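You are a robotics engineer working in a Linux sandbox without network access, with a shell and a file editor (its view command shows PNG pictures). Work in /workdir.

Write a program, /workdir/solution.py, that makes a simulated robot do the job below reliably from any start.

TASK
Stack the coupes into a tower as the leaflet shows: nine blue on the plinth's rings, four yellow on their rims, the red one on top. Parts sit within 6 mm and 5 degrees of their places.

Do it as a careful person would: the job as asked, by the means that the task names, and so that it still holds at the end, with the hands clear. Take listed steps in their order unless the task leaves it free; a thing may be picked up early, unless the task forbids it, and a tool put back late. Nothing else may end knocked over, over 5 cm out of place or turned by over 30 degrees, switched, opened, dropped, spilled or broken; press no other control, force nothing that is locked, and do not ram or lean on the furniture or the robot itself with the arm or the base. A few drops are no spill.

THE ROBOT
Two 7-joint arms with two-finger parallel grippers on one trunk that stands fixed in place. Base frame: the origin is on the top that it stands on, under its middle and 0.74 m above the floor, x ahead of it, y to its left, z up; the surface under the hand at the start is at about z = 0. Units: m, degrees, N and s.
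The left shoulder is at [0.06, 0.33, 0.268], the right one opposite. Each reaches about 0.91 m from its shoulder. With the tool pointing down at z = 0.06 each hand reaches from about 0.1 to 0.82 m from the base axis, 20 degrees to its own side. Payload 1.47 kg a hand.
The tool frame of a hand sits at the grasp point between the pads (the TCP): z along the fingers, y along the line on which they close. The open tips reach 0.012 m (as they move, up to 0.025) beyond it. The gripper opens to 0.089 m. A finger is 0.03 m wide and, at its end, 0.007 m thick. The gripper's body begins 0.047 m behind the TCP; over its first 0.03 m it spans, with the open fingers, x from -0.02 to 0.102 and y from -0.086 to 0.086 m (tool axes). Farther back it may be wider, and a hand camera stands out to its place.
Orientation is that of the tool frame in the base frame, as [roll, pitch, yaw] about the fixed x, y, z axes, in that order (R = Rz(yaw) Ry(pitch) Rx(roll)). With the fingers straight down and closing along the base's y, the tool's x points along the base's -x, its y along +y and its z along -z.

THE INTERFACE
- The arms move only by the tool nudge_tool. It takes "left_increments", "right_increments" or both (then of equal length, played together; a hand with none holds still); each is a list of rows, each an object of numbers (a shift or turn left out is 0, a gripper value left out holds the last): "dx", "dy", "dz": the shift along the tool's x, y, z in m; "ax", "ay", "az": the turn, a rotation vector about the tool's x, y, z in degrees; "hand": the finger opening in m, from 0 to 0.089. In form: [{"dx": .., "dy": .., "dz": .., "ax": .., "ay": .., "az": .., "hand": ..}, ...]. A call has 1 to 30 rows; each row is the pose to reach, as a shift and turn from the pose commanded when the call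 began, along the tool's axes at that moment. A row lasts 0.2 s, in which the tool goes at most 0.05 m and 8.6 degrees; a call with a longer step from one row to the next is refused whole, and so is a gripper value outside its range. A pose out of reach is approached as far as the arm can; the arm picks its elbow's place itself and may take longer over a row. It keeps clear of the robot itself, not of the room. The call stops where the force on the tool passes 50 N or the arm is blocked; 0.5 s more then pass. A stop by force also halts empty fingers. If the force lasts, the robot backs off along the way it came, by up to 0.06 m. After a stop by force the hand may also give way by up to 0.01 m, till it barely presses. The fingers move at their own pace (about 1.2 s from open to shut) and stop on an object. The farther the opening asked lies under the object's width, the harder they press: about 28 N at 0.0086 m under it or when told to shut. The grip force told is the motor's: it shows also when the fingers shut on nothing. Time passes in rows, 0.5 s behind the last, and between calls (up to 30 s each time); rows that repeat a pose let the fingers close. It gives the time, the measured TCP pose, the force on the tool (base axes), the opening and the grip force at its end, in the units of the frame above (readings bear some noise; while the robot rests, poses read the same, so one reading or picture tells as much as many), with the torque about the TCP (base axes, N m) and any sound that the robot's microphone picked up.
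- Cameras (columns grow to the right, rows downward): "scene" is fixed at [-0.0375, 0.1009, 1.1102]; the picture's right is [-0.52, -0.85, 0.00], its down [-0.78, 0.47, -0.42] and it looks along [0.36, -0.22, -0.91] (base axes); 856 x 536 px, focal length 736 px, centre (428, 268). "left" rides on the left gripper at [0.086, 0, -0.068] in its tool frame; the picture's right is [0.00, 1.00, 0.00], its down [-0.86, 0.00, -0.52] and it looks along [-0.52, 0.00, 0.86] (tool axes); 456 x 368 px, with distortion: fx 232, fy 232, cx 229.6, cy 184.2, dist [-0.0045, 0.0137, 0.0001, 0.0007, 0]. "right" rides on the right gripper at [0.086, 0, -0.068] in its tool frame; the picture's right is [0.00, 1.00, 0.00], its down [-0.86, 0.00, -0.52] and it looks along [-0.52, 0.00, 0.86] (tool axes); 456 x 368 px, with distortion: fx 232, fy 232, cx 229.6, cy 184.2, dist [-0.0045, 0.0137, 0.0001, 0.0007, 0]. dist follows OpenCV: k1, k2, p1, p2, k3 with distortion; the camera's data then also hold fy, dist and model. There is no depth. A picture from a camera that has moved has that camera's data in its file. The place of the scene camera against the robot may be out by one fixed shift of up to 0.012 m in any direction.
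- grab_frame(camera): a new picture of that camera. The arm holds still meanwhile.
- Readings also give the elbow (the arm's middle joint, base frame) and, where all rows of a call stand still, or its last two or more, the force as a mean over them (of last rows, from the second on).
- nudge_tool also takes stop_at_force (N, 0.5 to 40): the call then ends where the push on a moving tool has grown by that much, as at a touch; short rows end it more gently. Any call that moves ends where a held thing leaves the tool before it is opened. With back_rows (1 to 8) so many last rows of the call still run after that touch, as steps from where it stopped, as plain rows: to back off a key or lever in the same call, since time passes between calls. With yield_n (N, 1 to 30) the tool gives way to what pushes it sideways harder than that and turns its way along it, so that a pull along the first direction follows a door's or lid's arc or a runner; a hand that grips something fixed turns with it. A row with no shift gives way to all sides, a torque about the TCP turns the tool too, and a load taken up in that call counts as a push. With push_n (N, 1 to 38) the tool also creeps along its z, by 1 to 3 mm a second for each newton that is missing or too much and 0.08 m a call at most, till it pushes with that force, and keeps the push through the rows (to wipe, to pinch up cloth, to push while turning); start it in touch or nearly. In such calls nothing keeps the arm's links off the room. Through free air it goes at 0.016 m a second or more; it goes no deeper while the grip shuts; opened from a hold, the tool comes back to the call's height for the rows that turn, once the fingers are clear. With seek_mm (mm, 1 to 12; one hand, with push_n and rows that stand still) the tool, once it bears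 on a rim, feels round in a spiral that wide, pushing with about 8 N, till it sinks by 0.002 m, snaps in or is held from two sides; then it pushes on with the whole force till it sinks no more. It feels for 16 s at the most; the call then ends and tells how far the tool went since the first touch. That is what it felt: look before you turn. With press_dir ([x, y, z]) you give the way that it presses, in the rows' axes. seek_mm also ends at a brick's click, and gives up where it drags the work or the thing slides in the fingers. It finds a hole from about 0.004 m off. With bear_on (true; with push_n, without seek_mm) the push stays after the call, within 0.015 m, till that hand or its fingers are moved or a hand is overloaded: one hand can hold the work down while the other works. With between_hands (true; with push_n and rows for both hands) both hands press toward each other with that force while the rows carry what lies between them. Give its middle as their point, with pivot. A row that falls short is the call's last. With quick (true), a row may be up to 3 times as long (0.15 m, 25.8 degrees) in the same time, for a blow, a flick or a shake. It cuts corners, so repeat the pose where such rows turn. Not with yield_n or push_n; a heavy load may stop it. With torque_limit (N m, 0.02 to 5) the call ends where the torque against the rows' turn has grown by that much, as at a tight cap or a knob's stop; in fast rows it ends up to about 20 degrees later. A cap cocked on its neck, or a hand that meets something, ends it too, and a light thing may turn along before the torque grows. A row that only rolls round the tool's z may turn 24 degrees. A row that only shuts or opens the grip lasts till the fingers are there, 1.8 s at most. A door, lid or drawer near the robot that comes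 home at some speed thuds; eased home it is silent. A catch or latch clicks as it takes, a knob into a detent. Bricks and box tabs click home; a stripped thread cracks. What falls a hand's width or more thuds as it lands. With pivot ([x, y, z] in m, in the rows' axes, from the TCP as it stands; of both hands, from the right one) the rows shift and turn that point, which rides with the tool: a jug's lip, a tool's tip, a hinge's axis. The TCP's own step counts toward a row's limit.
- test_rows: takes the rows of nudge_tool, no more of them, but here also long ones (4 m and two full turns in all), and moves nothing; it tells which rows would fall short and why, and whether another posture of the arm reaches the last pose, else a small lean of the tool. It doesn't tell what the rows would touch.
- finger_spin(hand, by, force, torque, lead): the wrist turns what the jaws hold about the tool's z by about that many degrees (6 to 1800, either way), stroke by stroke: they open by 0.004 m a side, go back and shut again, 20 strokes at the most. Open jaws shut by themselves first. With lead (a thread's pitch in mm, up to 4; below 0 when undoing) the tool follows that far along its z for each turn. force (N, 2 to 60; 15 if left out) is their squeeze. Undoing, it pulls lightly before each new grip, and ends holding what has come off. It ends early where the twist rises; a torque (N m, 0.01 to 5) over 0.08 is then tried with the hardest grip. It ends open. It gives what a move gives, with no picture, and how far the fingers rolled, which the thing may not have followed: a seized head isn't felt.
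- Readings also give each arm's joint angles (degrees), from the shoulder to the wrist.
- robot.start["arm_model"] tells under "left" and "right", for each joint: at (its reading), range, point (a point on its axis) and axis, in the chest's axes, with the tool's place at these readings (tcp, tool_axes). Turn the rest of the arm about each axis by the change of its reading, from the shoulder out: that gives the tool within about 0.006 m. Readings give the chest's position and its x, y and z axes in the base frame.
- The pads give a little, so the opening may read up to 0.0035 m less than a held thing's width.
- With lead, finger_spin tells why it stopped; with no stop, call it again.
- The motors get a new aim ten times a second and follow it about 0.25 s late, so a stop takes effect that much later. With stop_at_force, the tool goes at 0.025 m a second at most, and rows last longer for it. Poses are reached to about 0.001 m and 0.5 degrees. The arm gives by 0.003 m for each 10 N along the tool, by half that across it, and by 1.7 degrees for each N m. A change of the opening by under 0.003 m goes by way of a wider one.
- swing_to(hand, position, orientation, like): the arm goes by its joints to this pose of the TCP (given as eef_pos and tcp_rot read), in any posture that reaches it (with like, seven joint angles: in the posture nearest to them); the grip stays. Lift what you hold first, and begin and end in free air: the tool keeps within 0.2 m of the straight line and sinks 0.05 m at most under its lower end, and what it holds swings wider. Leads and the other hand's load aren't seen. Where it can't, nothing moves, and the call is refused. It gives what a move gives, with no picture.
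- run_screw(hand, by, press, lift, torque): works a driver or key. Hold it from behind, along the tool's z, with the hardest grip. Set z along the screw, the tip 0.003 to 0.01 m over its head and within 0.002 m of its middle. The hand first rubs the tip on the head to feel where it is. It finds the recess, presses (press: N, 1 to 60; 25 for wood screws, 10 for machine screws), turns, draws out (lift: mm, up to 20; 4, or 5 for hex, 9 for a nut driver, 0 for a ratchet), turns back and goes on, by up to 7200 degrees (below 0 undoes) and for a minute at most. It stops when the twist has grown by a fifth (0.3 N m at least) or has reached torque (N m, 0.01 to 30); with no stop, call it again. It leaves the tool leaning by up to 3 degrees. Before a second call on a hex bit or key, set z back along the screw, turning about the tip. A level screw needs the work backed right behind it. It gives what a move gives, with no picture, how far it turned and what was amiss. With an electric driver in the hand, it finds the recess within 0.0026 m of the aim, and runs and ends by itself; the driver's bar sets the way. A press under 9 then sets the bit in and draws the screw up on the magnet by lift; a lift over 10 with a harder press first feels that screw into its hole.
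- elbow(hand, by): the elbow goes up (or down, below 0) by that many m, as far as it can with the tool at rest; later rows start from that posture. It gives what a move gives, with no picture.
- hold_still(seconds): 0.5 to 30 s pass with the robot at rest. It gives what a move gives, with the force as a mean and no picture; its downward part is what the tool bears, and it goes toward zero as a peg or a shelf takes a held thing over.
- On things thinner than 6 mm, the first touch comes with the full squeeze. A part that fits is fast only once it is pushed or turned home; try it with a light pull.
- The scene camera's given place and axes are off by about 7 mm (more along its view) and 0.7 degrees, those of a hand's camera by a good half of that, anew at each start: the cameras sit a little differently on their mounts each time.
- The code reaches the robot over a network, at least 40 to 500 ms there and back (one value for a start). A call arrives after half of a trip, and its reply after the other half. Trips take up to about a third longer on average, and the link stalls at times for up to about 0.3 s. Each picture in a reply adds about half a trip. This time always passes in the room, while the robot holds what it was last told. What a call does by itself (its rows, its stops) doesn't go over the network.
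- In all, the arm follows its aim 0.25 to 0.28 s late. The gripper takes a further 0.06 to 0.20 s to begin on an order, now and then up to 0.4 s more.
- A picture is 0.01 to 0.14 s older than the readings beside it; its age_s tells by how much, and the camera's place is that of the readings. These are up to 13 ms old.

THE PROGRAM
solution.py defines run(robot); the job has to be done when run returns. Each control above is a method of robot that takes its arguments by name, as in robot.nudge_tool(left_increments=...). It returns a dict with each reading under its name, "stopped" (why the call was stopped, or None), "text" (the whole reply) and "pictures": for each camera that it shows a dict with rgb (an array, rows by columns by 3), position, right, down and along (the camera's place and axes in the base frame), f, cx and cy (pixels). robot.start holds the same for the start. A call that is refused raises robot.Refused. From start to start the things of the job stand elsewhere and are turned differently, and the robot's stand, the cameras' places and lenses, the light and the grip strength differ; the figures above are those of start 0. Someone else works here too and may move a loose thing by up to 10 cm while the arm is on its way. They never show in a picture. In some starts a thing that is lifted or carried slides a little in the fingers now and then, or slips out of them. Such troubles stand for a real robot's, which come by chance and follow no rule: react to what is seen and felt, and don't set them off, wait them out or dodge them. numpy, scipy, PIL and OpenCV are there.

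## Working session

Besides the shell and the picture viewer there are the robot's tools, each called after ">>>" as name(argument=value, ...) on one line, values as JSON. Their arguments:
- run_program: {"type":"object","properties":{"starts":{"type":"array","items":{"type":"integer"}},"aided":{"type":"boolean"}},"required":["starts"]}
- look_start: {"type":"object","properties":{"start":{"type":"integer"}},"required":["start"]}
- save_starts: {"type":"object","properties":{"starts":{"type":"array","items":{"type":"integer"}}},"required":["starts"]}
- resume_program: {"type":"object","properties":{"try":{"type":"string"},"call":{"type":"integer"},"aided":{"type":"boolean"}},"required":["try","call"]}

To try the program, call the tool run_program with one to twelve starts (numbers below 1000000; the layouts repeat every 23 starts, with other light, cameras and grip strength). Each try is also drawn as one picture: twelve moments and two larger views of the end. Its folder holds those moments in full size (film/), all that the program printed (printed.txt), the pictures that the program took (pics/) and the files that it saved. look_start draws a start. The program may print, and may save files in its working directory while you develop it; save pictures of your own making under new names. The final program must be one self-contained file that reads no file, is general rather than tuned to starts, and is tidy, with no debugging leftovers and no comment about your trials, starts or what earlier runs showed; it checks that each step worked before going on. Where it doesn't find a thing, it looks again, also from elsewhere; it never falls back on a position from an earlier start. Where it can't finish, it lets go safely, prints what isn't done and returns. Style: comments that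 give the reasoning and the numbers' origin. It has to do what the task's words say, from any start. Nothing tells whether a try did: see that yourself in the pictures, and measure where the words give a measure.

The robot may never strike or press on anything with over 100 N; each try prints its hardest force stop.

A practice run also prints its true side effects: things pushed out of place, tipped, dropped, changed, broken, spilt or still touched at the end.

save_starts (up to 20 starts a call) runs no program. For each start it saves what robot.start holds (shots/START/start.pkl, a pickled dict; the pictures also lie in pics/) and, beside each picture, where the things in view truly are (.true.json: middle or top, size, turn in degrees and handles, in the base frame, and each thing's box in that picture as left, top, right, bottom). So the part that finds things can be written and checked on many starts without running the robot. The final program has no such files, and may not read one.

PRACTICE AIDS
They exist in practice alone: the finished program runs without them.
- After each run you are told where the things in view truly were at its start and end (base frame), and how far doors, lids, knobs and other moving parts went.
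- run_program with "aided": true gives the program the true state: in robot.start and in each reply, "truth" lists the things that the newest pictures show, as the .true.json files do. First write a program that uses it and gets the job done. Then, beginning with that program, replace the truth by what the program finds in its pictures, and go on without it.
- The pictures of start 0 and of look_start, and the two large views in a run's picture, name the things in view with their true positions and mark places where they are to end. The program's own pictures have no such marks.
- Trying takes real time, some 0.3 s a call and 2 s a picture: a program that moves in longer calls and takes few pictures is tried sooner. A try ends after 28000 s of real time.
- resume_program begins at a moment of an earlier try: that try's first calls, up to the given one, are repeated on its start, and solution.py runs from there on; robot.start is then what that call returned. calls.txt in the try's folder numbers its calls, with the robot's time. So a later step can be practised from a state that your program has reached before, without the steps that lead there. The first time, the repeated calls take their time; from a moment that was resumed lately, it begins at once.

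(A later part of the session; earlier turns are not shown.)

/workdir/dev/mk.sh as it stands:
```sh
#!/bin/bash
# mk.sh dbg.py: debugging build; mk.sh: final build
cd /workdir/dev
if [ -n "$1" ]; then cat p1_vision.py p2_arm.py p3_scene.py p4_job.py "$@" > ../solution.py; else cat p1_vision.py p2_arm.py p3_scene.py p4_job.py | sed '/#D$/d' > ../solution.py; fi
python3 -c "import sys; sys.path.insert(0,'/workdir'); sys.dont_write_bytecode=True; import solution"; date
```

```bash
cd /workdir/dev; ./mk.sh; cp ../solution.py final_038.py; wc -l ../solution.py; awk 'length>120' ../solution.py | wc -l; grep -n "dbg\|#D\|open(\|pickle\|truth\|Scout.why" ../solution.py; diff final_036.py ../solution.py; sed -n 1,60p ../solution.py
```

```text
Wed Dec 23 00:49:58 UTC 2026
2142 ../solution.py
0
756a757
>         self.refused = []   # joint angles to which the robot would not swing
820,821c821,823
<         """How far the joints are from their nearest end stop."""
<         return min((angles - self.model["range"][:, 0]).min(), (self.model["range"][:, 1] - angles).min())
---
>         """How far the joints are from their nearest end stop, or from within 8 degrees of refused angles."""
>         return min((angles - self.model["range"][:, 0]).min(), (self.model["range"][:, 1] - angles).min(),
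>                    *(np.abs(angles - refused).max() - 8 for refused in self.refused))
927,928c929,936
<         stopped = self.settle(self.robot.swing_to(hand=self.side, position=pose[:3].tolist(), like=angles.tolist(),
<                                                   orientation=wrap(pose[3:]).tolist()), pose)
---
>         try:
>             reading = self.robot.swing_to(hand=self.side, position=pose[:3].tolist(), like=angles.tolist(),
>                                           orientation=wrap(pose[3:]).tolist())
>         except self.robot.Refused:
>             # The robot knows its own shape better than the model here does, so later ways go round.
>             self.refused.append(angles)
>             raise
>         stopped = self.settle(reading, pose)
1822a1831,1833
>         # The leaflet tells where the walls are. Its own print correlates by 0.6 or more.
>         if scene.leaflet_match < 0.35:
>             raise Trouble("the leaflet was not found")
2069a2081,2082
>         for arm in self.arms:
>             arm.refused.clear()
"""Stack fourteen coupes into the leaflet's tower: 3 x 3 blue, 2 x 2 yellow, one red.

The plinth's rings calibrate the hand cameras, which then find the coupes. Each coupe is
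gripped round its bowl from above, measured in the hand, set down by touch and looked at
again. Lengths are in m, angles in degrees, and places in the base frame.
"""
import copy
from collections import Counter, namedtuple
from contextlib import suppress
from itertools import chain, compress, islice, product

import cv2
import numpy as np
from scipy import ndimage
from scipy.optimize import least_squares
from scipy.sparse import coo_matrix
from scipy.sparse.csgraph import dijkstra
from scipy.spatial import KDTree
from scipy.spatial.distance import cdist
from scipy.spatial.transform import Rotation

# ---------------------------------------------------------------- the things' measures

# A coupe as circles (radius, height over its sole), fitted to the edge of its colour in
# calibrated pictures. That edge lies up to 1 mm inside the true one.
HEIGHT, BOWL_RADIUS, FOOT_RADIUS, FOOT_THICKNESS = 0.078, 0.028, 0.024, 0.004
BOWL = ((0.0278, HEIGHT), (0.0268, 0.064), (0.0250, 0.056), (0.0205, 0.049), (0.0105, 0.041))
FOOT = ((0.0235, 0.0), (0.0233, 0.0025))
STEM = ((0.004, 0.003), (0.004, 0.041))

# The plinth: a square slate with 3 x 3 gold rings, measured in calibrated pictures.
PLINTH_TOP, PLINTH_HALF, PITCH, RING_RADIUS = 0.012, 0.105, 0.062, 0.0256
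RINGS = np.array([(i, j) for i in (-1, 0, 1) for j in (-1, 0, 1)], float)

# The table's half width. The leaflet stands within 0.06 of its middle.
TABLE_HALF = 0.63

# The leaflet leans back at 60 degrees. Its print, in 2 cm cells from dark (#) to white (.),
# serves to find it: it is an obstacle, and the coupes drawn on it must not count.
LEAFLET_SLOPE, LEAFLET_CELL = 60.0, 0.02
LEAFLET = (
    ".+++++++++...........",
    "...++..++............",
    "......++.....+.......",
    ".........++......+...",
    "..+#+...+###+...++...",
    ".+####+.+###....+++..",
    ".+###+..+++++..++++..",
    "....+....+++....++...",
    ".....................",
    "..........+....+++++.",
    ".........+++..+#####.",
    "...+.....##++.+#####.",
    "...++...+###+.+#####.",
    "..+++...+###+.+#####.",
    "..........+....+++++.",
)

# Weights of white-balanced R, G, B that sum to zero, so that any grey gives 0, and that
# give 0 or less for the two other colours. Over the pixel's brightness, a coupe gives 0.12
```

>>> run_program(starts=[259,260,261,262,263,264,265,266,267,268,269,270], aided=false)

```text
start 259: the program ran to its end; ended at 810 s after 529 calls; force stops 0; side effects: none; picture: runs/038_start259/film.png
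truly, at the start (base frame, m): slate plinth middle [0.225, 0.137, 0.006], turned 3.0 degrees; blue coupe middle [0.356, 0.443, 0.039], turned -153.0 degrees; blue coupe middle [0.427, -0.286, 0.039], turned 89.0 degrees; blue coupe middle [0.368, -0.142, 0.039], turned 0.0 degrees; blue coupe middle [0.401, 0.567, 0.039], turned 43.0 degrees; blue coupe middle [0.343, -0.047, 0.039], turned -164.0 degrees; blue coupe middle [0.348, 0.355, 0.039], turned -7.0 degrees; blue coupe middle [0.234, -0.083, 0.039], turned 161.0 degrees; blue coupe middle [0.19, 0.326, 0.039], turned 146.0 degrees; blue coupe middle [0.117, -0.129, 0.039], turned 53.0 degrees; yellow coupe middle [0.236, 0.471, 0.039], turned 129.0 degrees; yellow coupe middle [0.137, -0.231, 0.039], turned -44.0 degrees; yellow coupe middle [0.455, 0.401, 0.039], turned -96.0 degrees; yellow coupe middle [0.446, 0.139, 0.039], turned 24.0 degrees; red coupe middle [0.444, -0.011, 0.039], turned 26.0 degrees; leaflet middle [0.609, 0.1, 0.133], turned -90.0 degrees
truly, at the end (base frame, m): slate plinth middle [0.225, 0.137, 0.006], turned 3.0 degrees; blue coupe middle [0.221, 0.199, 0.051], turned 145.0 degrees; blue coupe middle [0.286, 0.141, 0.051], turned 146.0 degrees; blue coupe middle [0.224, 0.139, 0.051], turned 108.0 degrees; blue coupe middle [0.283, 0.202, 0.051], turned -19.0 degrees; blue coupe middle [0.159, 0.198, 0.051], turned -177.0 degrees; blue coupe middle [0.166, 0.073, 0.051], turned -76.0 degrees; blue coupe middle [0.164, 0.133, 0.051], turned 150.0 degrees; blue coupe middle [0.288, 0.08, 0.051], turned 100.0 degrees; blue coupe middle [0.228, 0.076, 0.051], turned 51.0 degrees; yellow coupe middle [0.197, 0.104, 0.129], turned 28.0 degrees; yellow coupe middle [0.256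, 0.108, 0.129], turned 152.0 degrees; yellow coupe middle [0.255, 0.17, 0.129], turned -128.0 degrees; yellow coupe middle [0.194, 0.167, 0.129], turned -53.0 degrees; red coupe middle [0.225, 0.137, 0.207], turned 10.0 degrees
Trouble: the fingers met something on their way down.
Trouble: the coupe did not touch down where it should.
Trouble: the blue coupe slipped out.
Trouble: the blue coupe slipped out.
The tower stands.

start 260: the program ran to its end; ended at 548 s after 364 calls; force stops 0; side effects: none; picture: runs/038_start260/film.png
truly, at the start (base frame, m): slate plinth middle [0.296, 0.007, 0.006], turned -92.0 degrees; blue coupe middle [0.467, 0.113, 0.039], turned -104.0 degrees; blue coupe middle [0.08, -0.139, 0.039], turned -10.0 degrees; blue coupe middle [0.277, -0.42, 0.039], turned -30.0 degrees; blue coupe middle [0.244, 0.392, 0.039], turned -115.0 degrees; blue coupe middle [0.228, -0.223, 0.039], turned -81.0 degrees; blue coupe middle [0.415, 0.391, 0.039], turned -2.0 degrees; blue coupe middle [0.478, -0.445, 0.039], turned -165.0 degrees; blue coupe middle [0.12, 0.071, 0.039], turned -137.0 degrees; blue coupe middle [0.302, -0.321, 0.039], turned -11.0 degrees; yellow coupe middle [0.27, 0.297, 0.039], turned 179.0 degrees; yellow coupe middle [0.351, -0.173, 0.039], turned -169.0 degrees; yellow coupe middle [0.399, 0.232, 0.039], turned 43.0 degrees; yellow coupe middle [0.381, -0.27, 0.039], turned -176.0 degrees; red coupe middle [0.51, 0.331, 0.039], turned 36.0 degrees; leaflet middle [0.624, -0.004, 0.133], turned -90.0 degrees
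truly, at the end (base frame, m): slate plinth middle [0.296, 0.007, 0.006], turned -92.0 degrees; blue coupe middle [0.293, -0.056, 0.051], turned -164.0 degrees; blue coupe middle [0.233, 0.069, 0.051], turned -52.0 degrees; blue coupe middle [0.296, 0.067, 0.051], turned 52.0 degrees; blue coupe middle [0.234, 0.008, 0.051], turned 150.0 degrees; blue coupe middle [0.359, 0.066, 0.051], turned 20.0 degrees; blue coupe middle [0.355, -0.058, 0.051], turned -73.0 degrees; blue coupe middle [0.356, 0.004, 0.051], turned -92.0 degrees; blue coupe middle [0.232, -0.054, 0.051], turned -92.0 degrees; blue coupe middle [0.294, 0.005, 0.051], turned 45.0 degrees; yellow coupe middle [0.326, -0.025, 0.129], turned 126.0 degrees; yellow coupe middle [0.265, 0.039, 0.129], turned -153.0 degrees; yellow coupe middle [0.264, -0.023, 0.129], turned -2.0 degrees; yellow coupe middle [0.326, 0.036, 0.129], turned -128.0 degrees; red coupe middle [0.296, 0.007, 0.207], turned 79.0 degrees
Trouble: the blue coupe is not where it was seen.
The tower stands.

start 261: the program ran to its end; ended at 719 s after 408 calls; force stops 0; side effects: none; picture: runs/038_start261/film.png
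truly, at the start (base frame, m): slate plinth middle [0.224, -0.134, 0.006], turned -83.0 degrees; blue coupe middle [0.096, 0.036, 0.039], turned -95.0 degrees; blue coupe middle [0.397, -0.552, 0.039], turned -36.0 degrees; blue coupe middle [0.343, -0.399, 0.039], turned 48.0 degrees; blue coupe middle [0.391, 0.141, 0.039], turned 127.0 degrees; blue coupe middle [0.346, -0.304, 0.039], turned -2.0 degrees; blue coupe middle [0.152, 0.237, 0.039], turned -138.0 degrees; blue coupe middle [0.302, -0.581, 0.039], turned -22.0 degrees; blue coupe middle [0.236, 0.093, 0.039], turned 24.0 degrees; blue coupe middle [0.173, -0.478, 0.039], turned 54.0 degrees; yellow coupe middle [0.259, 0.243, 0.039], turned -63.0 degrees; yellow coupe middle [0.19, -0.366, 0.039], turned -25.0 degrees; yellow coupe middle [0.394, -0.052, 0.039], turned -154.0 degrees; yellow coupe middle [0.433, -0.432, 0.039], turned -179.0 degrees; red coupe middle [0.392, -0.163, 0.039], turned 18.0 degrees; leaflet middle [0.569, -0.173, 0.133], turned -88.0 degrees
truly, at the end (base frame, m): slate plinth middle [0.224, -0.134, 0.006], turned -83.0 degrees; blue coupe middle [0.229, -0.198, 0.051], turned -64.0 degrees; blue coupe middle [0.215, -0.074, 0.051], turned 49.0 degrees; blue coupe middle [0.154, -0.081, 0.051], turned 114.0 degrees; blue coupe middle [0.161, -0.144, 0.051], turned 90.0 degrees; blue coupe middle [0.283, -0.128, 0.051], turned 46.0 degrees; blue coupe middle [0.223, -0.137, 0.051], turned -131.0 degrees; blue coupe middle [0.277, -0.066, 0.051], turned 76.0 degrees; blue coupe middle [0.292, -0.189, 0.051], turned 9.0 degrees; blue coupe middle [0.169, -0.205, 0.051], turned -174.0 degrees; yellow coupe middle [0.188, -0.108, 0.129], turned 13.0 degrees; yellow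 coupe middle [0.249, -0.1, 0.129], turned 17.0 degrees; yellow coupe middle [0.197, -0.168, 0.129], turned -157.0 degrees; yellow coupe middle [0.258, -0.161, 0.129], turned -131.0 degrees; red coupe middle [0.224, -0.135, 0.207], turned 29.0 degrees
The tower stands.

start 262: the program ran to its end; ended at 532 s after 353 calls; force stops 0; side effects: none; picture: runs/038_start262/film.png
truly, at the start (base frame, m): slate plinth middle [0.295, 0.0, 0.006], turned -90.0 degrees; blue coupe middle [0.228, 0.168, 0.039], turned -94.0 degrees; blue coupe middle [0.46, -0.031, 0.039], turned -175.0 degrees; blue coupe middle [0.369, -0.393, 0.039], turned 92.0 degrees; blue coupe middle [0.239, 0.257, 0.039], turned 128.0 degrees; blue coupe middle [0.491, -0.327, 0.039], turned 135.0 degrees; blue coupe middle [0.286, 0.43, 0.039], turned -150.0 degrees; blue coupe middle [0.157, -0.423, 0.039], turned -26.0 degrees; blue coupe middle [0.426, 0.194, 0.039], turned -73.0 degrees; blue coupe middle [0.209, -0.297, 0.039], turned 64.0 degrees; yellow coupe middle [0.106, 0.214, 0.039], turned -147.0 degrees; yellow coupe middle [0.347, -0.23, 0.039], turned -21.0 degrees; yellow coupe middle [0.317, 0.162, 0.039], turned 35.0 degrees; yellow coupe middle [0.137, -0.043, 0.039], turned 81.0 degrees; red coupe middle [0.396, 0.338, 0.039], turned 82.0 degrees; leaflet middle [0.614, -0.005, 0.133], turned -89.0 degrees
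truly, at the end (base frame, m): slate plinth middle [0.295, 0.0, 0.006], turned -90.0 degrees; blue coupe middle [0.357, -0.064, 0.051], turned -5.0 degrees; blue coupe middle [0.233, -0.064, 0.051], turned -166.0 degrees; blue coupe middle [0.231, 0.061, 0.051], turned 164.0 degrees; blue coupe middle [0.356, 0.061, 0.051], turned 100.0 degrees; blue coupe middle [0.232, -0.001, 0.051], turned -171.0 degrees; blue coupe middle [0.293, 0.059, 0.051], turned 142.0 degrees; blue coupe middle [0.295, -0.063, 0.051], turned 78.0 degrees; blue coupe middle [0.294, -0.003, 0.051], turned -113.0 degrees; blue coupe middle [0.356, -0.002, 0.051], turned 90.0 degrees; yellow coupe middle [0.325, 0.028, 0.129], turned -78.0 degrees; yellow coupe middle [0.264, 0.03, 0.129], turned 24.0 degrees; yellow coupe middle [0.326, -0.033, 0.129], turned 24.0 degrees; yellow coupe middle [0.264, -0.031, 0.129], turned 96.0 degrees; red coupe middle [0.294, -0.002, 0.207], turned 25.0 degrees
The tower stands.

start 263: the program ran to its end; ended at 512 s after 337 calls; force stops 0; side effects: none; picture: runs/038_start263/film.png
truly, at the start (base frame, m): slate plinth middle [0.345, -0.013, 0.006], turned 92.0 degrees; blue coupe middle [0.331, 0.332, 0.039], turned 4.0 degrees; blue coupe middle [0.044, -0.127, 0.039], turned -15.0 degrees; blue coupe middle [0.378, -0.484, 0.039], turned 157.0 degrees; blue coupe middle [0.369, 0.236, 0.039], turned 132.0 degrees; blue coupe middle [0.384, -0.211, 0.039], turned 14.0 degrees; blue coupe middle [0.215, 0.153, 0.039], turned 60.0 degrees; blue coupe middle [0.277, -0.206, 0.039], turned -76.0 degrees; blue coupe middle [0.522, 0.248, 0.039], turned 92.0 degrees; blue coupe middle [0.198, -0.363, 0.039], turned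 150.0 degrees; yellow coupe middle [0.414, 0.147, 0.039], turned 163.0 degrees; yellow coupe middle [0.147, 0.0, 0.039], turned -109.0 degrees; yellow coupe middle [0.485, 0.334, 0.039], turned 61.0 degrees; yellow coupe middle [0.454, -0.381, 0.039], turned -173.0 degrees; red coupe middle [0.23, 0.247, 0.039], turned -180.0 degrees; leaflet middle [0.623, -0.08, 0.133], turned -91.0 degrees
truly, at the end (base frame, m): slate plinth middle [0.345, -0.013, 0.006], turned 92.0 degrees; blue coupe middle [0.283, -0.015, 0.051], turned -39.0 degrees; blue coupe middle [0.407, -0.011, 0.051], turned -77.0 degrees; blue coupe middle [0.347, -0.074, 0.051], turned -130.0 degrees; blue coupe middle [0.344, 0.049, 0.051], turned 106.0 degrees; blue coupe middle [0.286, -0.079, 0.051], turned 26.0 degrees; blue coupe middle [0.281, 0.046, 0.051], turned 66.0 degrees; blue coupe middle [0.345, -0.014, 0.051], turned -58.0 degrees; blue coupe middle [0.404, 0.051, 0.051], turned 61.0 degrees; blue coupe middle [0.409, -0.073, 0.051], turned 141.0 degrees; yellow coupe middle [0.315, 0.016, 0.129], turned 73.0 degrees; yellow coupe middle [0.375, 0.019, 0.129], turned -71.0 degrees; yellow coupe middle [0.315, -0.045, 0.129], turned 2.0 degrees; yellow coupe middle [0.378, -0.043, 0.129], turned -133.0 degrees; red coupe middle [0.348, -0.014, 0.207], turned 153.0 degrees
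The tower stands.

start 264: the program ran to its end; ended at 683 s after 393 calls; force stops 0; side effects: none; picture: runs/038_start264/film.png
truly, at the start (base frame, m): slate plinth middle [0.296, -0.149, 0.006], turned -87.0 degrees; blue coupe middle [0.293, 0.077, 0.039], turned 93.0 degrees; blue coupe middle [0.118, -0.229, 0.039], turned 152.0 degrees; blue coupe middle [0.386, -0.59, 0.039], turned -116.0 degrees; blue coupe middle [0.147, 0.103, 0.039], turned 25.0 degrees; blue coupe middle [0.301, -0.422, 0.039], turned -95.0 degrees; blue coupe middle [0.284, 0.216, 0.039], turned 88.0 degrees; blue coupe middle [0.276, -0.543, 0.039], turned -167.0 degrees; blue coupe middle [0.534, 0.215, 0.039], turned 36.0 degrees; blue coupe middle [0.187, -0.402, 0.039], turned -145.0 degrees; yellow coupe middle [0.415, 0.163, 0.039], turned 44.0 degrees; yellow coupe middle [0.309, -0.319, 0.039], turned -134.0 degrees; yellow coupe middle [0.455, 0.044, 0.039], turned -102.0 degrees; yellow coupe middle [0.405, -0.439, 0.039], turned 138.0 degrees; red coupe middle [0.459, -0.144, 0.039], turned 115.0 degrees; leaflet middle [0.609, -0.15, 0.133], turned -90.0 degrees
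truly, at the end (base frame, m): slate plinth middle [0.296, -0.149, 0.006], turned -87.0 degrees; blue coupe middle [0.356, -0.145, 0.051], turned 65.0 degrees; blue coupe middle [0.23, -0.09, 0.051], turned 51.0 degrees; blue coupe middle [0.232, -0.152, 0.051], turned -28.0 degrees; blue coupe middle [0.236, -0.216, 0.051], turned 52.0 degrees; blue coupe middle [0.291, -0.086, 0.051], turned -27.0 degrees; blue coupe middle [0.298, -0.21, 0.051], turned 42.0 degrees; blue coupe middle [0.352, -0.084, 0.051], turned -74.0 degrees; blue coupe middle [0.36, -0.207, 0.051], turned -7.0 degrees; blue coupe middle [0.293, -0.148, 0.051], turned -36.0 degrees; yellow coupe middle [0.328, -0.179, 0.129], turned 28.0 degrees; yellow coupe middle [0.262, -0.119, 0.129], turned -148.0 degrees; yellow coupe middle [0.265, -0.181, 0.129], turned -113.0 degrees; yellow coupe middle [0.325, -0.118, 0.129], turned -157.0 degrees; red coupe middle [0.295, -0.149, 0.207], turned 33.0 degrees
Trouble: the blue coupe is not where it was seen.
The tower stands.

start 265: the program ran to its end; ended at 570 s after 382 calls; force stops 0; side effects: none; picture: runs/038_start265/film.png
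truly, at the start (base frame, m): slate plinth middle [0.295, -0.2, 0.006], turned -90.0 degrees; blue coupe middle [0.268, 0.039, 0.039], turned -10.0 degrees; blue coupe middle [0.103, -0.477, 0.039], turned -141.0 degrees; blue coupe middle [0.216, -0.386, 0.039], turned 29.0 degrees; blue coupe middle [0.527, 0.091, 0.039], turned 4.0 degrees; blue coupe middle [0.398, -0.355, 0.039], turned 82.0 degrees; blue coupe middle [0.314, 0.164, 0.039], turned 114.0 degrees; blue coupe middle [0.312, -0.472, 0.039], turned -98.0 degrees; blue coupe middle [0.184, 0.16, 0.039], turned 105.0 degrees; blue coupe middle [0.407, -0.482, 0.039], turned 73.0 degrees; yellow coupe middle [0.159, -0.022, 0.039], turned 25.0 degrees; yellow coupe middle [0.46, -0.126, 0.039], turned 179.0 degrees; yellow coupe middle [0.428, 0.136, 0.039], turned -172.0 degrees; yellow coupe middle [0.467, -0.25, 0.039], turned -4.0 degrees; red coupe middle [0.377, -0.02, 0.039], turned 90.0 degrees; leaflet middle [0.619, -0.19, 0.133], turned -92.0 degrees
truly, at the end (base frame, m): slate plinth middle [0.295, -0.2, 0.006], turned -90.0 degrees; blue coupe middle [0.231, -0.264, 0.051], turned 90.0 degrees; blue coupe middle [0.231, -0.201, 0.051], turned -141.0 degrees; blue coupe middle [0.293, -0.262, 0.051], turned -52.0 degrees; blue coupe middle [0.294, -0.202, 0.051], turned -29.0 degrees; blue coupe middle [0.356, -0.201, 0.051], turned 147.0 degrees; blue coupe middle [0.355, -0.263, 0.051], turned 72.0 degrees; blue coupe middle [0.232, -0.139, 0.051], turned -25.0 degrees; blue coupe middle [0.356, -0.139, 0.051], turned 74.0 degrees; blue coupe middle [0.294, -0.139, 0.051], turned 142.0 degrees; yellow coupe middle [0.263, -0.17, 0.129], turned -17.0 degrees; yellow coupe middle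 [0.326, -0.231, 0.129], turned -179.0 degrees; yellow coupe middle [0.324, -0.169, 0.129], turned -99.0 degrees; yellow coupe middle [0.262, -0.232, 0.129], turned 0.0 degrees; red coupe middle [0.294, -0.2, 0.207], turned 61.0 degrees
The tower stands.

start 266: the program ran to its end; ended at 640 s after 407 calls; force stops 0; side effects: none; picture: runs/038_start266/film.png
truly, at the start (base frame, m): slate plinth middle [0.233, -0.078, 0.006], turned -177.0 degrees; blue coupe middle [0.012, 0.109, 0.039], turned -91.0 degrees; blue coupe middle [0.257, -0.281, 0.039], turned 53.0 degrees; blue coupe middle [0.031, -0.151, 0.039], turned 8.0 degrees; blue coupe middle [0.329, 0.419, 0.039], turned -174.0 degrees; blue coupe middle [0.156, 0.153, 0.039], turned 108.0 degrees; blue coupe middle [0.295, -0.499, 0.039], turned 83.0 degrees; blue coupe middle [0.243, 0.211, 0.039], turned 79.0 degrees; blue coupe middle [0.373, -0.44, 0.039], turned -84.0 degrees; yellow coupe middle [0.419, 0.278, 0.039], turned -164.0 degrees; yellow coupe middle [0.357, -0.29, 0.039], turned 50.0 degrees; yellow coupe middle [0.394, 0.123, 0.039], turned -22.0 degrees; yellow coupe middle [0.491, -0.301, 0.039], turned -22.0 degrees; red coupe middle [0.253, 0.123, 0.039], turned -3.0 degrees; leaflet middle [0.554, -0.016, 0.133], turned -93.0 degrees
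truly, at the end (base frame, m): slate plinth middle [0.233, -0.078, 0.006], turned -177.0 degrees; blue coupe middle [0.289, -0.014, 0.051], turned 73.0 degrees; blue coupe middle [0.235, -0.141, 0.051], turned 87.0 degrees; blue coupe middle [0.173, -0.143, 0.051], turned 2.0 degrees; blue coupe middle [0.293, -0.077, 0.051], turned 111.0 degrees; blue coupe middle [0.166, -0.02, 0.051], turned 99.0 degrees; blue coupe middle [0.228, -0.017, 0.051], turned 93.0 degrees; blue coupe middle [0.17, -0.082, 0.051], turned 167.0 degrees; blue coupe middle [0.23, -0.08, 0.051], turned 159.0 degrees; blue coupe middle [0.297, -0.137, 0.051], turned -17.0 degrees; yellow coupe middle [0.26, -0.046, 0.129], turned 132.0 degrees; yellow coupe middle [0.202, -0.109, 0.129], turned 91.0 degrees; yellow coupe middle [0.197, -0.049, 0.129], turned 58.0 degrees; yellow coupe middle [0.265, -0.106, 0.129], turned 107.0 degrees; red coupe middle [0.231, -0.076, 0.207], turned 92.0 degrees
The tower stands.

start 267: the program ran to its end; ended at 1132 s after 633 calls; force stops 0; side effects: none; picture: runs/038_start267/film.png
truly, at the start (base frame, m): slate plinth middle [0.338, -0.103, 0.006], turned -77.0 degrees; blue coupe middle [0.322, 0.073, 0.039], turned -178.0 degrees; blue coupe middle [0.168, -0.293, 0.039], turned 166.0 degrees; blue coupe middle [0.334, 0.336, 0.039], turned 162.0 degrees; blue coupe middle [0.334, -0.469, 0.039], turned 165.0 degrees; blue coupe middle [0.13, 0.112, 0.039], turned 139.0 degrees; blue coupe middle [0.507, -0.38, 0.039], turned -111.0 degrees; blue coupe middle [0.433, 0.104, 0.039], turned 104.0 degrees; blue coupe middle [0.316, -0.345, 0.039], turned 9.0 degrees; yellow coupe middle [0.42, 0.276, 0.039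], turned 95.0 degrees; yellow coupe middle [0.088, -0.139, 0.039], turned -37.0 degrees; yellow coupe middle [0.22, 0.164, 0.039], turned 171.0 degrees; yellow coupe middle [0.44, -0.538, 0.039], turned -74.0 degrees; red coupe middle [0.164, 0.266, 0.039], turned 44.0 degrees; leaflet middle [0.619, -0.087, 0.133], turned -89.0 degrees
truly, at the end (base frame, m): slate plinth middle [0.338, -0.103, 0.006], turned -77.0 degrees; blue coupe middle [0.263, -0.056, 0.051], turned 173.0 degrees; blue coupe middle [0.384, -0.028, 0.051], turned 141.0 degrees; blue coupe middle [0.414, -0.148, 0.051], turned -11.0 degrees; blue coupe middle [0.322, -0.042, 0.051], turned 13.0 degrees; blue coupe middle [0.353, -0.163, 0.051], turned -139.0 degrees; blue coupe middle [0.291, -0.177, 0.051], turned 154.0 degrees; blue coupe middle [0.399, -0.088, 0.051], turned -60.0 degrees; blue coupe middle [0.277, -0.117, 0.051], turned 88.0 degrees; blue coupe middle [0.337, -0.104, 0.051], turned 51.0 degrees; yellow coupe middle [0.361, -0.065, 0.129], turned 42.0 degrees; yellow coupe middle [0.376, -0.126, 0.129], turned -102.0 degrees; yellow coupe middle [0.314, -0.14, 0.129], turned 156.0 degrees; yellow coupe middle [0.301, -0.08, 0.129], turned -54.0 degrees; red coupe middle [0.337, -0.103, 0.207], turned 44.0 degrees
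Trouble: the coupe met something on its way in.
Trouble: the blue coupe slipped out.
Trouble: the blue coupe slipped out.
Trouble: the yellow coupe slipped out.
The tower stands.

start 268: the program ran to its end; ended at 629 s after 425 calls; force stops 0; side effects: none; picture: runs/038_start268/film.png
truly, at the start (base frame, m): slate plinth middle [0.294, -0.018, 0.006], turned -90.0 degrees; blue coupe middle [0.446, 0.195, 0.039], turned 55.0 degrees; blue coupe middle [0.034, -0.123, 0.039], turned 176.0 degrees; blue coupe middle [0.33, -0.375, 0.039], turned -77.0 degrees; blue coupe middle [0.212, 0.339, 0.039], turned -96.0 degrees; blue coupe middle [0.341, -0.281, 0.039], turned 147.0 degrees; blue coupe middle [0.221, 0.196, 0.039], turned -22.0 degrees; blue coupe middle [0.149, -0.258, 0.039], turned -66.0 degrees; blue coupe middle [0.461, 0.078, 0.039], turned 27.0 degrees; blue coupe middle [0.446, -0.426, 0.039], turned 180.0 degrees; yellow coupe middle [0.316, 0.244, 0.039], turned 105.0 degrees; yellow coupe middle [0.247, -0.195, 0.039], turned 121.0 degrees; yellow coupe middle [0.212, 0.444, 0.039], turned -159.0 degrees; yellow coupe middle [0.481, -0.166, 0.039], turned 173.0 degrees; red coupe middle [0.139, 0.025, 0.039], turned -165.0 degrees; leaflet middle [0.625, 0.058, 0.133], turned -90.0 degrees
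truly, at the end (base frame, m): slate plinth middle [0.294, -0.018, 0.006], turned -90.0 degrees; blue coupe middle [0.231, -0.081, 0.051], turned 10.0 degrees; blue coupe middle [0.293, -0.017, 0.051], turned 119.0 degrees; blue coupe middle [0.355, -0.017, 0.051], turned -119.0 degrees; blue coupe middle [0.355, -0.079, 0.051], turned -128.0 degrees; blue coupe middle [0.356, 0.045, 0.051], turned -162.0 degrees; blue coupe middle [0.231, -0.018, 0.051], turned -43.0 degrees; blue coupe middle [0.293, 0.044, 0.051], turned -60.0 degrees; blue coupe middle [0.231, 0.045, 0.051], turned 15.0 degrees; blue coupe middle [0.294, -0.08, 0.051], turned -121.0 degrees; yellow coupe middle [0.262, -0.049, 0.129], turned 79.0 degrees; yellow coupe middle [0.263, 0.012, 0.129], turned 26.0 degrees; yellow coupe middle [0.324, -0.048, 0.129], turned 105.0 degrees; yellow coupe middle [0.325, 0.014, 0.129], turned -149.0 degrees; red coupe middle [0.293, -0.018, 0.207], turned 120.0 degrees
Trouble: the blue coupe slipped out.
The tower stands.

start 269: the program ran to its end; ended at 613 s after 370 calls; force stops 0; side effects: none; picture: runs/038_start269/film.png
truly, at the start (base frame, m): slate plinth middle [0.298, -0.021, 0.006], turned -1.0 degrees; blue coupe middle [0.084, 0.128, 0.039], turned 56.0 degrees; blue coupe middle [0.393, -0.513, 0.039], turned -111.0 degrees; blue coupe middle [0.458, -0.221, 0.039], turned -46.0 degrees; blue coupe middle [0.177, 0.17, 0.039], turned -29.0 degrees; blue coupe middle [0.374, -0.347, 0.039], turned -46.0 degrees; blue coupe middle [0.228, 0.322, 0.039], turned -104.0 degrees; blue coupe middle [0.203, -0.382, 0.039], turned -167.0 degrees; blue coupe middle [0.409, 0.16, 0.039], turned -42.0 degrees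; blue coupe middle [0.088, -0.164, 0.039], turned 107.0 degrees; yellow coupe middle [0.28, 0.165, 0.039], turned -52.0 degrees; yellow coupe middle [0.194, -0.186, 0.039], turned -27.0 degrees; yellow coupe middle [0.357, 0.336, 0.039], turned -117.0 degrees; yellow coupe middle [0.295, -0.248, 0.039], turned -145.0 degrees; red coupe middle [0.526, 0.228, 0.039], turned 87.0 degrees; leaflet middle [0.614, -0.035, 0.133], turned -91.0 degrees
truly, at the end (base frame, m): slate plinth middle [0.298, -0.021, 0.006], turned -1.0 degrees; blue coupe middle [0.358, -0.022, 0.051], turned 148.0 degrees; blue coupe middle [0.236, 0.042, 0.051], turned -24.0 degrees; blue coupe middle [0.295, -0.084, 0.051], turned -48.0 degrees; blue coupe middle [0.298, 0.04, 0.051], turned -48.0 degrees; blue coupe middle [0.358, -0.084, 0.051], turned 0.0 degrees; blue coupe middle [0.36, 0.038, 0.051], turned -119.0 degrees; blue coupe middle [0.235, -0.02, 0.051], turned -148.0 degrees; blue coupe middle [0.296, -0.023, 0.051], turned 13.0 degrees; blue coupe middle [0.233, -0.082, 0.051], turned 39.0 degrees; yellow coupe middle [0.266, -0.052, 0.129], turned -77.0 degrees; yellow coupe middle [0.328, 0.008, 0.129], turned -12.0 degrees; yellow coupe middle [0.328, -0.053, 0.129], turned -179.0 degrees; yellow coupe middle [0.267, 0.01, 0.129], turned -121.0 degrees; red coupe middle [0.297, -0.021, 0.207], turned 8.0 degrees
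The tower stands.

start 270: the program ran to its end; ended at 637 s after 415 calls; force stops 0; side effects: none; picture: runs/038_start270/film.png
truly, at the start (base frame, m): slate plinth middle [0.383, -0.004, 0.006], turned 90.0 degrees; blue coupe middle [0.204, 0.182, 0.039], turned 166.0 degrees; blue coupe middle [0.086, -0.23, 0.039], turned -54.0 degrees; blue coupe middle [0.139, -0.045, 0.039], turned 74.0 degrees; blue coupe middle [0.296, 0.213, 0.039], turned 57.0 degrees; blue coupe middle [0.445, -0.185, 0.039], turned -133.0 degrees; blue coupe middle [0.393, 0.241, 0.039], turned -109.0 degrees; blue coupe middle [0.328, -0.322, 0.039], turned -172.0 degrees; blue coupe middle [0.447, 0.349, 0.039], turned 155.0 degrees; blue coupe middle [0.35, -0.2, 0.039], turned 46.0 degrees; yellow coupe middle [0.113, 0.17, 0.039], turned -77.0 degrees; yellow coupe middle [0.423, -0.286, 0.039], turned -174.0 degrees; yellow coupe middle [0.308, 0.37, 0.039], turned 57.0 degrees; yellow coupe middle [0.224, -0.236, 0.039], turned 155.0 degrees; red coupe middle [0.143, 0.048, 0.039], turned 60.0 degrees; leaflet middle [0.615, 0.007, 0.133], turned -91.0 degrees
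truly, at the end (base frame, m): slate plinth middle [0.383, -0.004, 0.006], turned 90.0 degrees; blue coupe middle [0.444, 0.056, 0.051], turned 137.0 degrees; blue coupe middle [0.382, -0.006, 0.051], turned 144.0 degrees; blue coupe middle [0.32, -0.004, 0.051], turned 60.0 degrees; blue coupe middle [0.445, -0.067, 0.051], turned 128.0 degrees; blue coupe middle [0.319, -0.067, 0.051], turned -109.0 degrees; blue coupe middle [0.444, -0.006, 0.051], turned -140.0 degrees; blue coupe middle [0.32, 0.056, 0.051], turned -113.0 degrees; blue coupe middle [0.382, 0.056, 0.051], turned 107.0 degrees; blue coupe middle [0.382, -0.066, 0.051], turned 66.0 degrees; yellow coupe middle [0.352, -0.035, 0.129], turned -115.0 degrees; yellow coupe middle [0.413, -0.036, 0.129], turned -136.0 degrees; yellow coupe middle [0.353, 0.026, 0.129], turned 91.0 degrees; yellow coupe middle [0.413, 0.025, 0.129], turned -176.0 degrees; red coupe middle [0.384, -0.005, 0.207], turned 89.0 degrees
Trouble: the yellow coupe is not where it was seen.
Trouble: the blue coupe slipped out.
The tower stands.
```

```bash
cd /workdir/dev; cat > /tmp/chk38.py <<'E'
import numpy as np
D = {
259:((.225,.137,3),".221 .199 .286 .141 .224 .139 .283 .202 .159 .198 .166 .073 .164 .133 .288 .08 .228 .076 .197 .104 .256 .108 .255 .17 .194 .167 .225 .137"),
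260:((.296,.007,-92),".293 -.056 .233 .069 .296 .067 .234 .008 .359 .066 .355 -.058 .356 .004 .232 -.054 .294 .005 .326 -.025 .265 .039 .264 -.023 .326 .036 .296 .007"),
261:((.224,-.134,-83),".229 -.198 .215 -.074 .154 -.081 .161 -.144 .283 -.128 .223 -.137 .277 -.066 .292 -.189 .169 -.205 .188 -.108 .249 -.1 .197 -.168 .258 -.161 .224 -.135"),
262:((.295,0,-90),".357 -.064 .233 -.064 .231 .061 .356 .061 .232 -.001 .293 .059 .295 -.063 .294 -.003 .356 -.002 .325 .028 .264 .03 .326 -.033 .264 -.031 .294 -.002"),
263:((.345,-.013,92),".283 -.015 .407 -.011 .347 -.074 .344 .049 .286 -.079 .281 .046 .345 -.014 .404 .051 .409 -.073 .315 .016 .375 .019 .315 -.045 .378 -.043 .348 -.014"),
264:((.296,-.149,-87),".356 -.145 .23 -.09 .232 -.152 .236 -.216 .291 -.086 .298 -.21 .352 -.084 .36 -.207 .293 -.148 .328 -.179 .262 -.119 .265 -.181 .325 -.118 .295 -.149"),
265:((.295,-.2,-90),".231 -.264 .231 -.201 .293 -.262 .294 -.202 .356 -.201 .355 -.263 .232 -.139 .356 -.139 .294 -.139 .263 -.17 .326 -.231 .324 -.169 .262 -.232 .294 -.2"),
266:((.233,-.078,-177),".289 -.014 .235 -.141 .173 -.143 .293 -.077 .166 -.02 .228 -.017 .17 -.082 .23 -.08 .297 -.137 .26 -.046 .202 -.109 .197 -.049 .265 -.106 .231 -.076"),
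267:((.338,-.103,-77),".263 -.056 .384 -.028 .414 -.148 .322 -.042 .353 -.163 .291 -.177 .399 -.088 .277 -.117 .337 -.104 .361 -.065 .376 -.126 .314 -.14 .301 -.08 .337 -.103"),
268:((.294,-.018,-90),".231 -.081 .293 -.017 .355 -.017 .355 -.079 .356 .045 .231 -.018 .293 .044 .231 .045 .294 -.08 .262 -.049 .263 .012 .324 -.048 .325 .014 .293 -.018"),
269:((.298,-.021,-1),".358 -.022 .236 .042 .295 -.084 .298 .04 .358 -.084 .36 .038 .235 -.02 .296 -.023 .233 -.082 .266 -.052 .328 .008 .328 -.053 .267 .01 .297 -.021"),
270:((.383,-.004,90),".444 .056 .382 -.006 .32 -.004 .445 -.067 .319 -.067 .444 -.006 .32 .056 .382 .056 .382 -.066 .352 -.035 .413 -.036 .353 .026 .413 .025 .384 -.005"),
}
R=np.array([(i,j) for i in(-1,0,1) for j in(-1,0,1)],float)
for n,((x,y,a),s) in D.items():
    p=np.array(s.split(),float).reshape(-1,2); c,si=np.cos(np.radians(a)),np.sin(np.radians(a)); M=np.array([[c,-si],[si,c]])
    e=[]
    for cells,q in((R,p[:9]),(R[R.all(1)]/2,p[9:13]),(np.zeros((1,2)),p[13:])):
        t=(cells*.062)@M.T+(x,y); e+=list(np.linalg.norm(t[:,None]-q,axis=-1).min(1))
    print(n,'worst %.1f mean %.1f'%(max(e)*1e3,np.mean(e)*1e3))
E
python3 /tmp/chk38.py; cmp final_038.py ../solution.py && echo same
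```

```text
259 worst 2.7 mean 1.4
260 worst 3.8 mean 1.5
261 worst 3.5 mean 1.9
262 worst 3.6 mean 2.0
263 worst 3.2 mean 1.0
264 worst 3.2 mean 1.8
265 worst 2.8 mean 1.7
266 worst 3.6 mean 2.2
267 worst 2.2 mean 1.1
268 worst 1.4 mean 1.1
269 worst 2.8 mean 1.5
270 worst 2.2 mean 1.6
same
```

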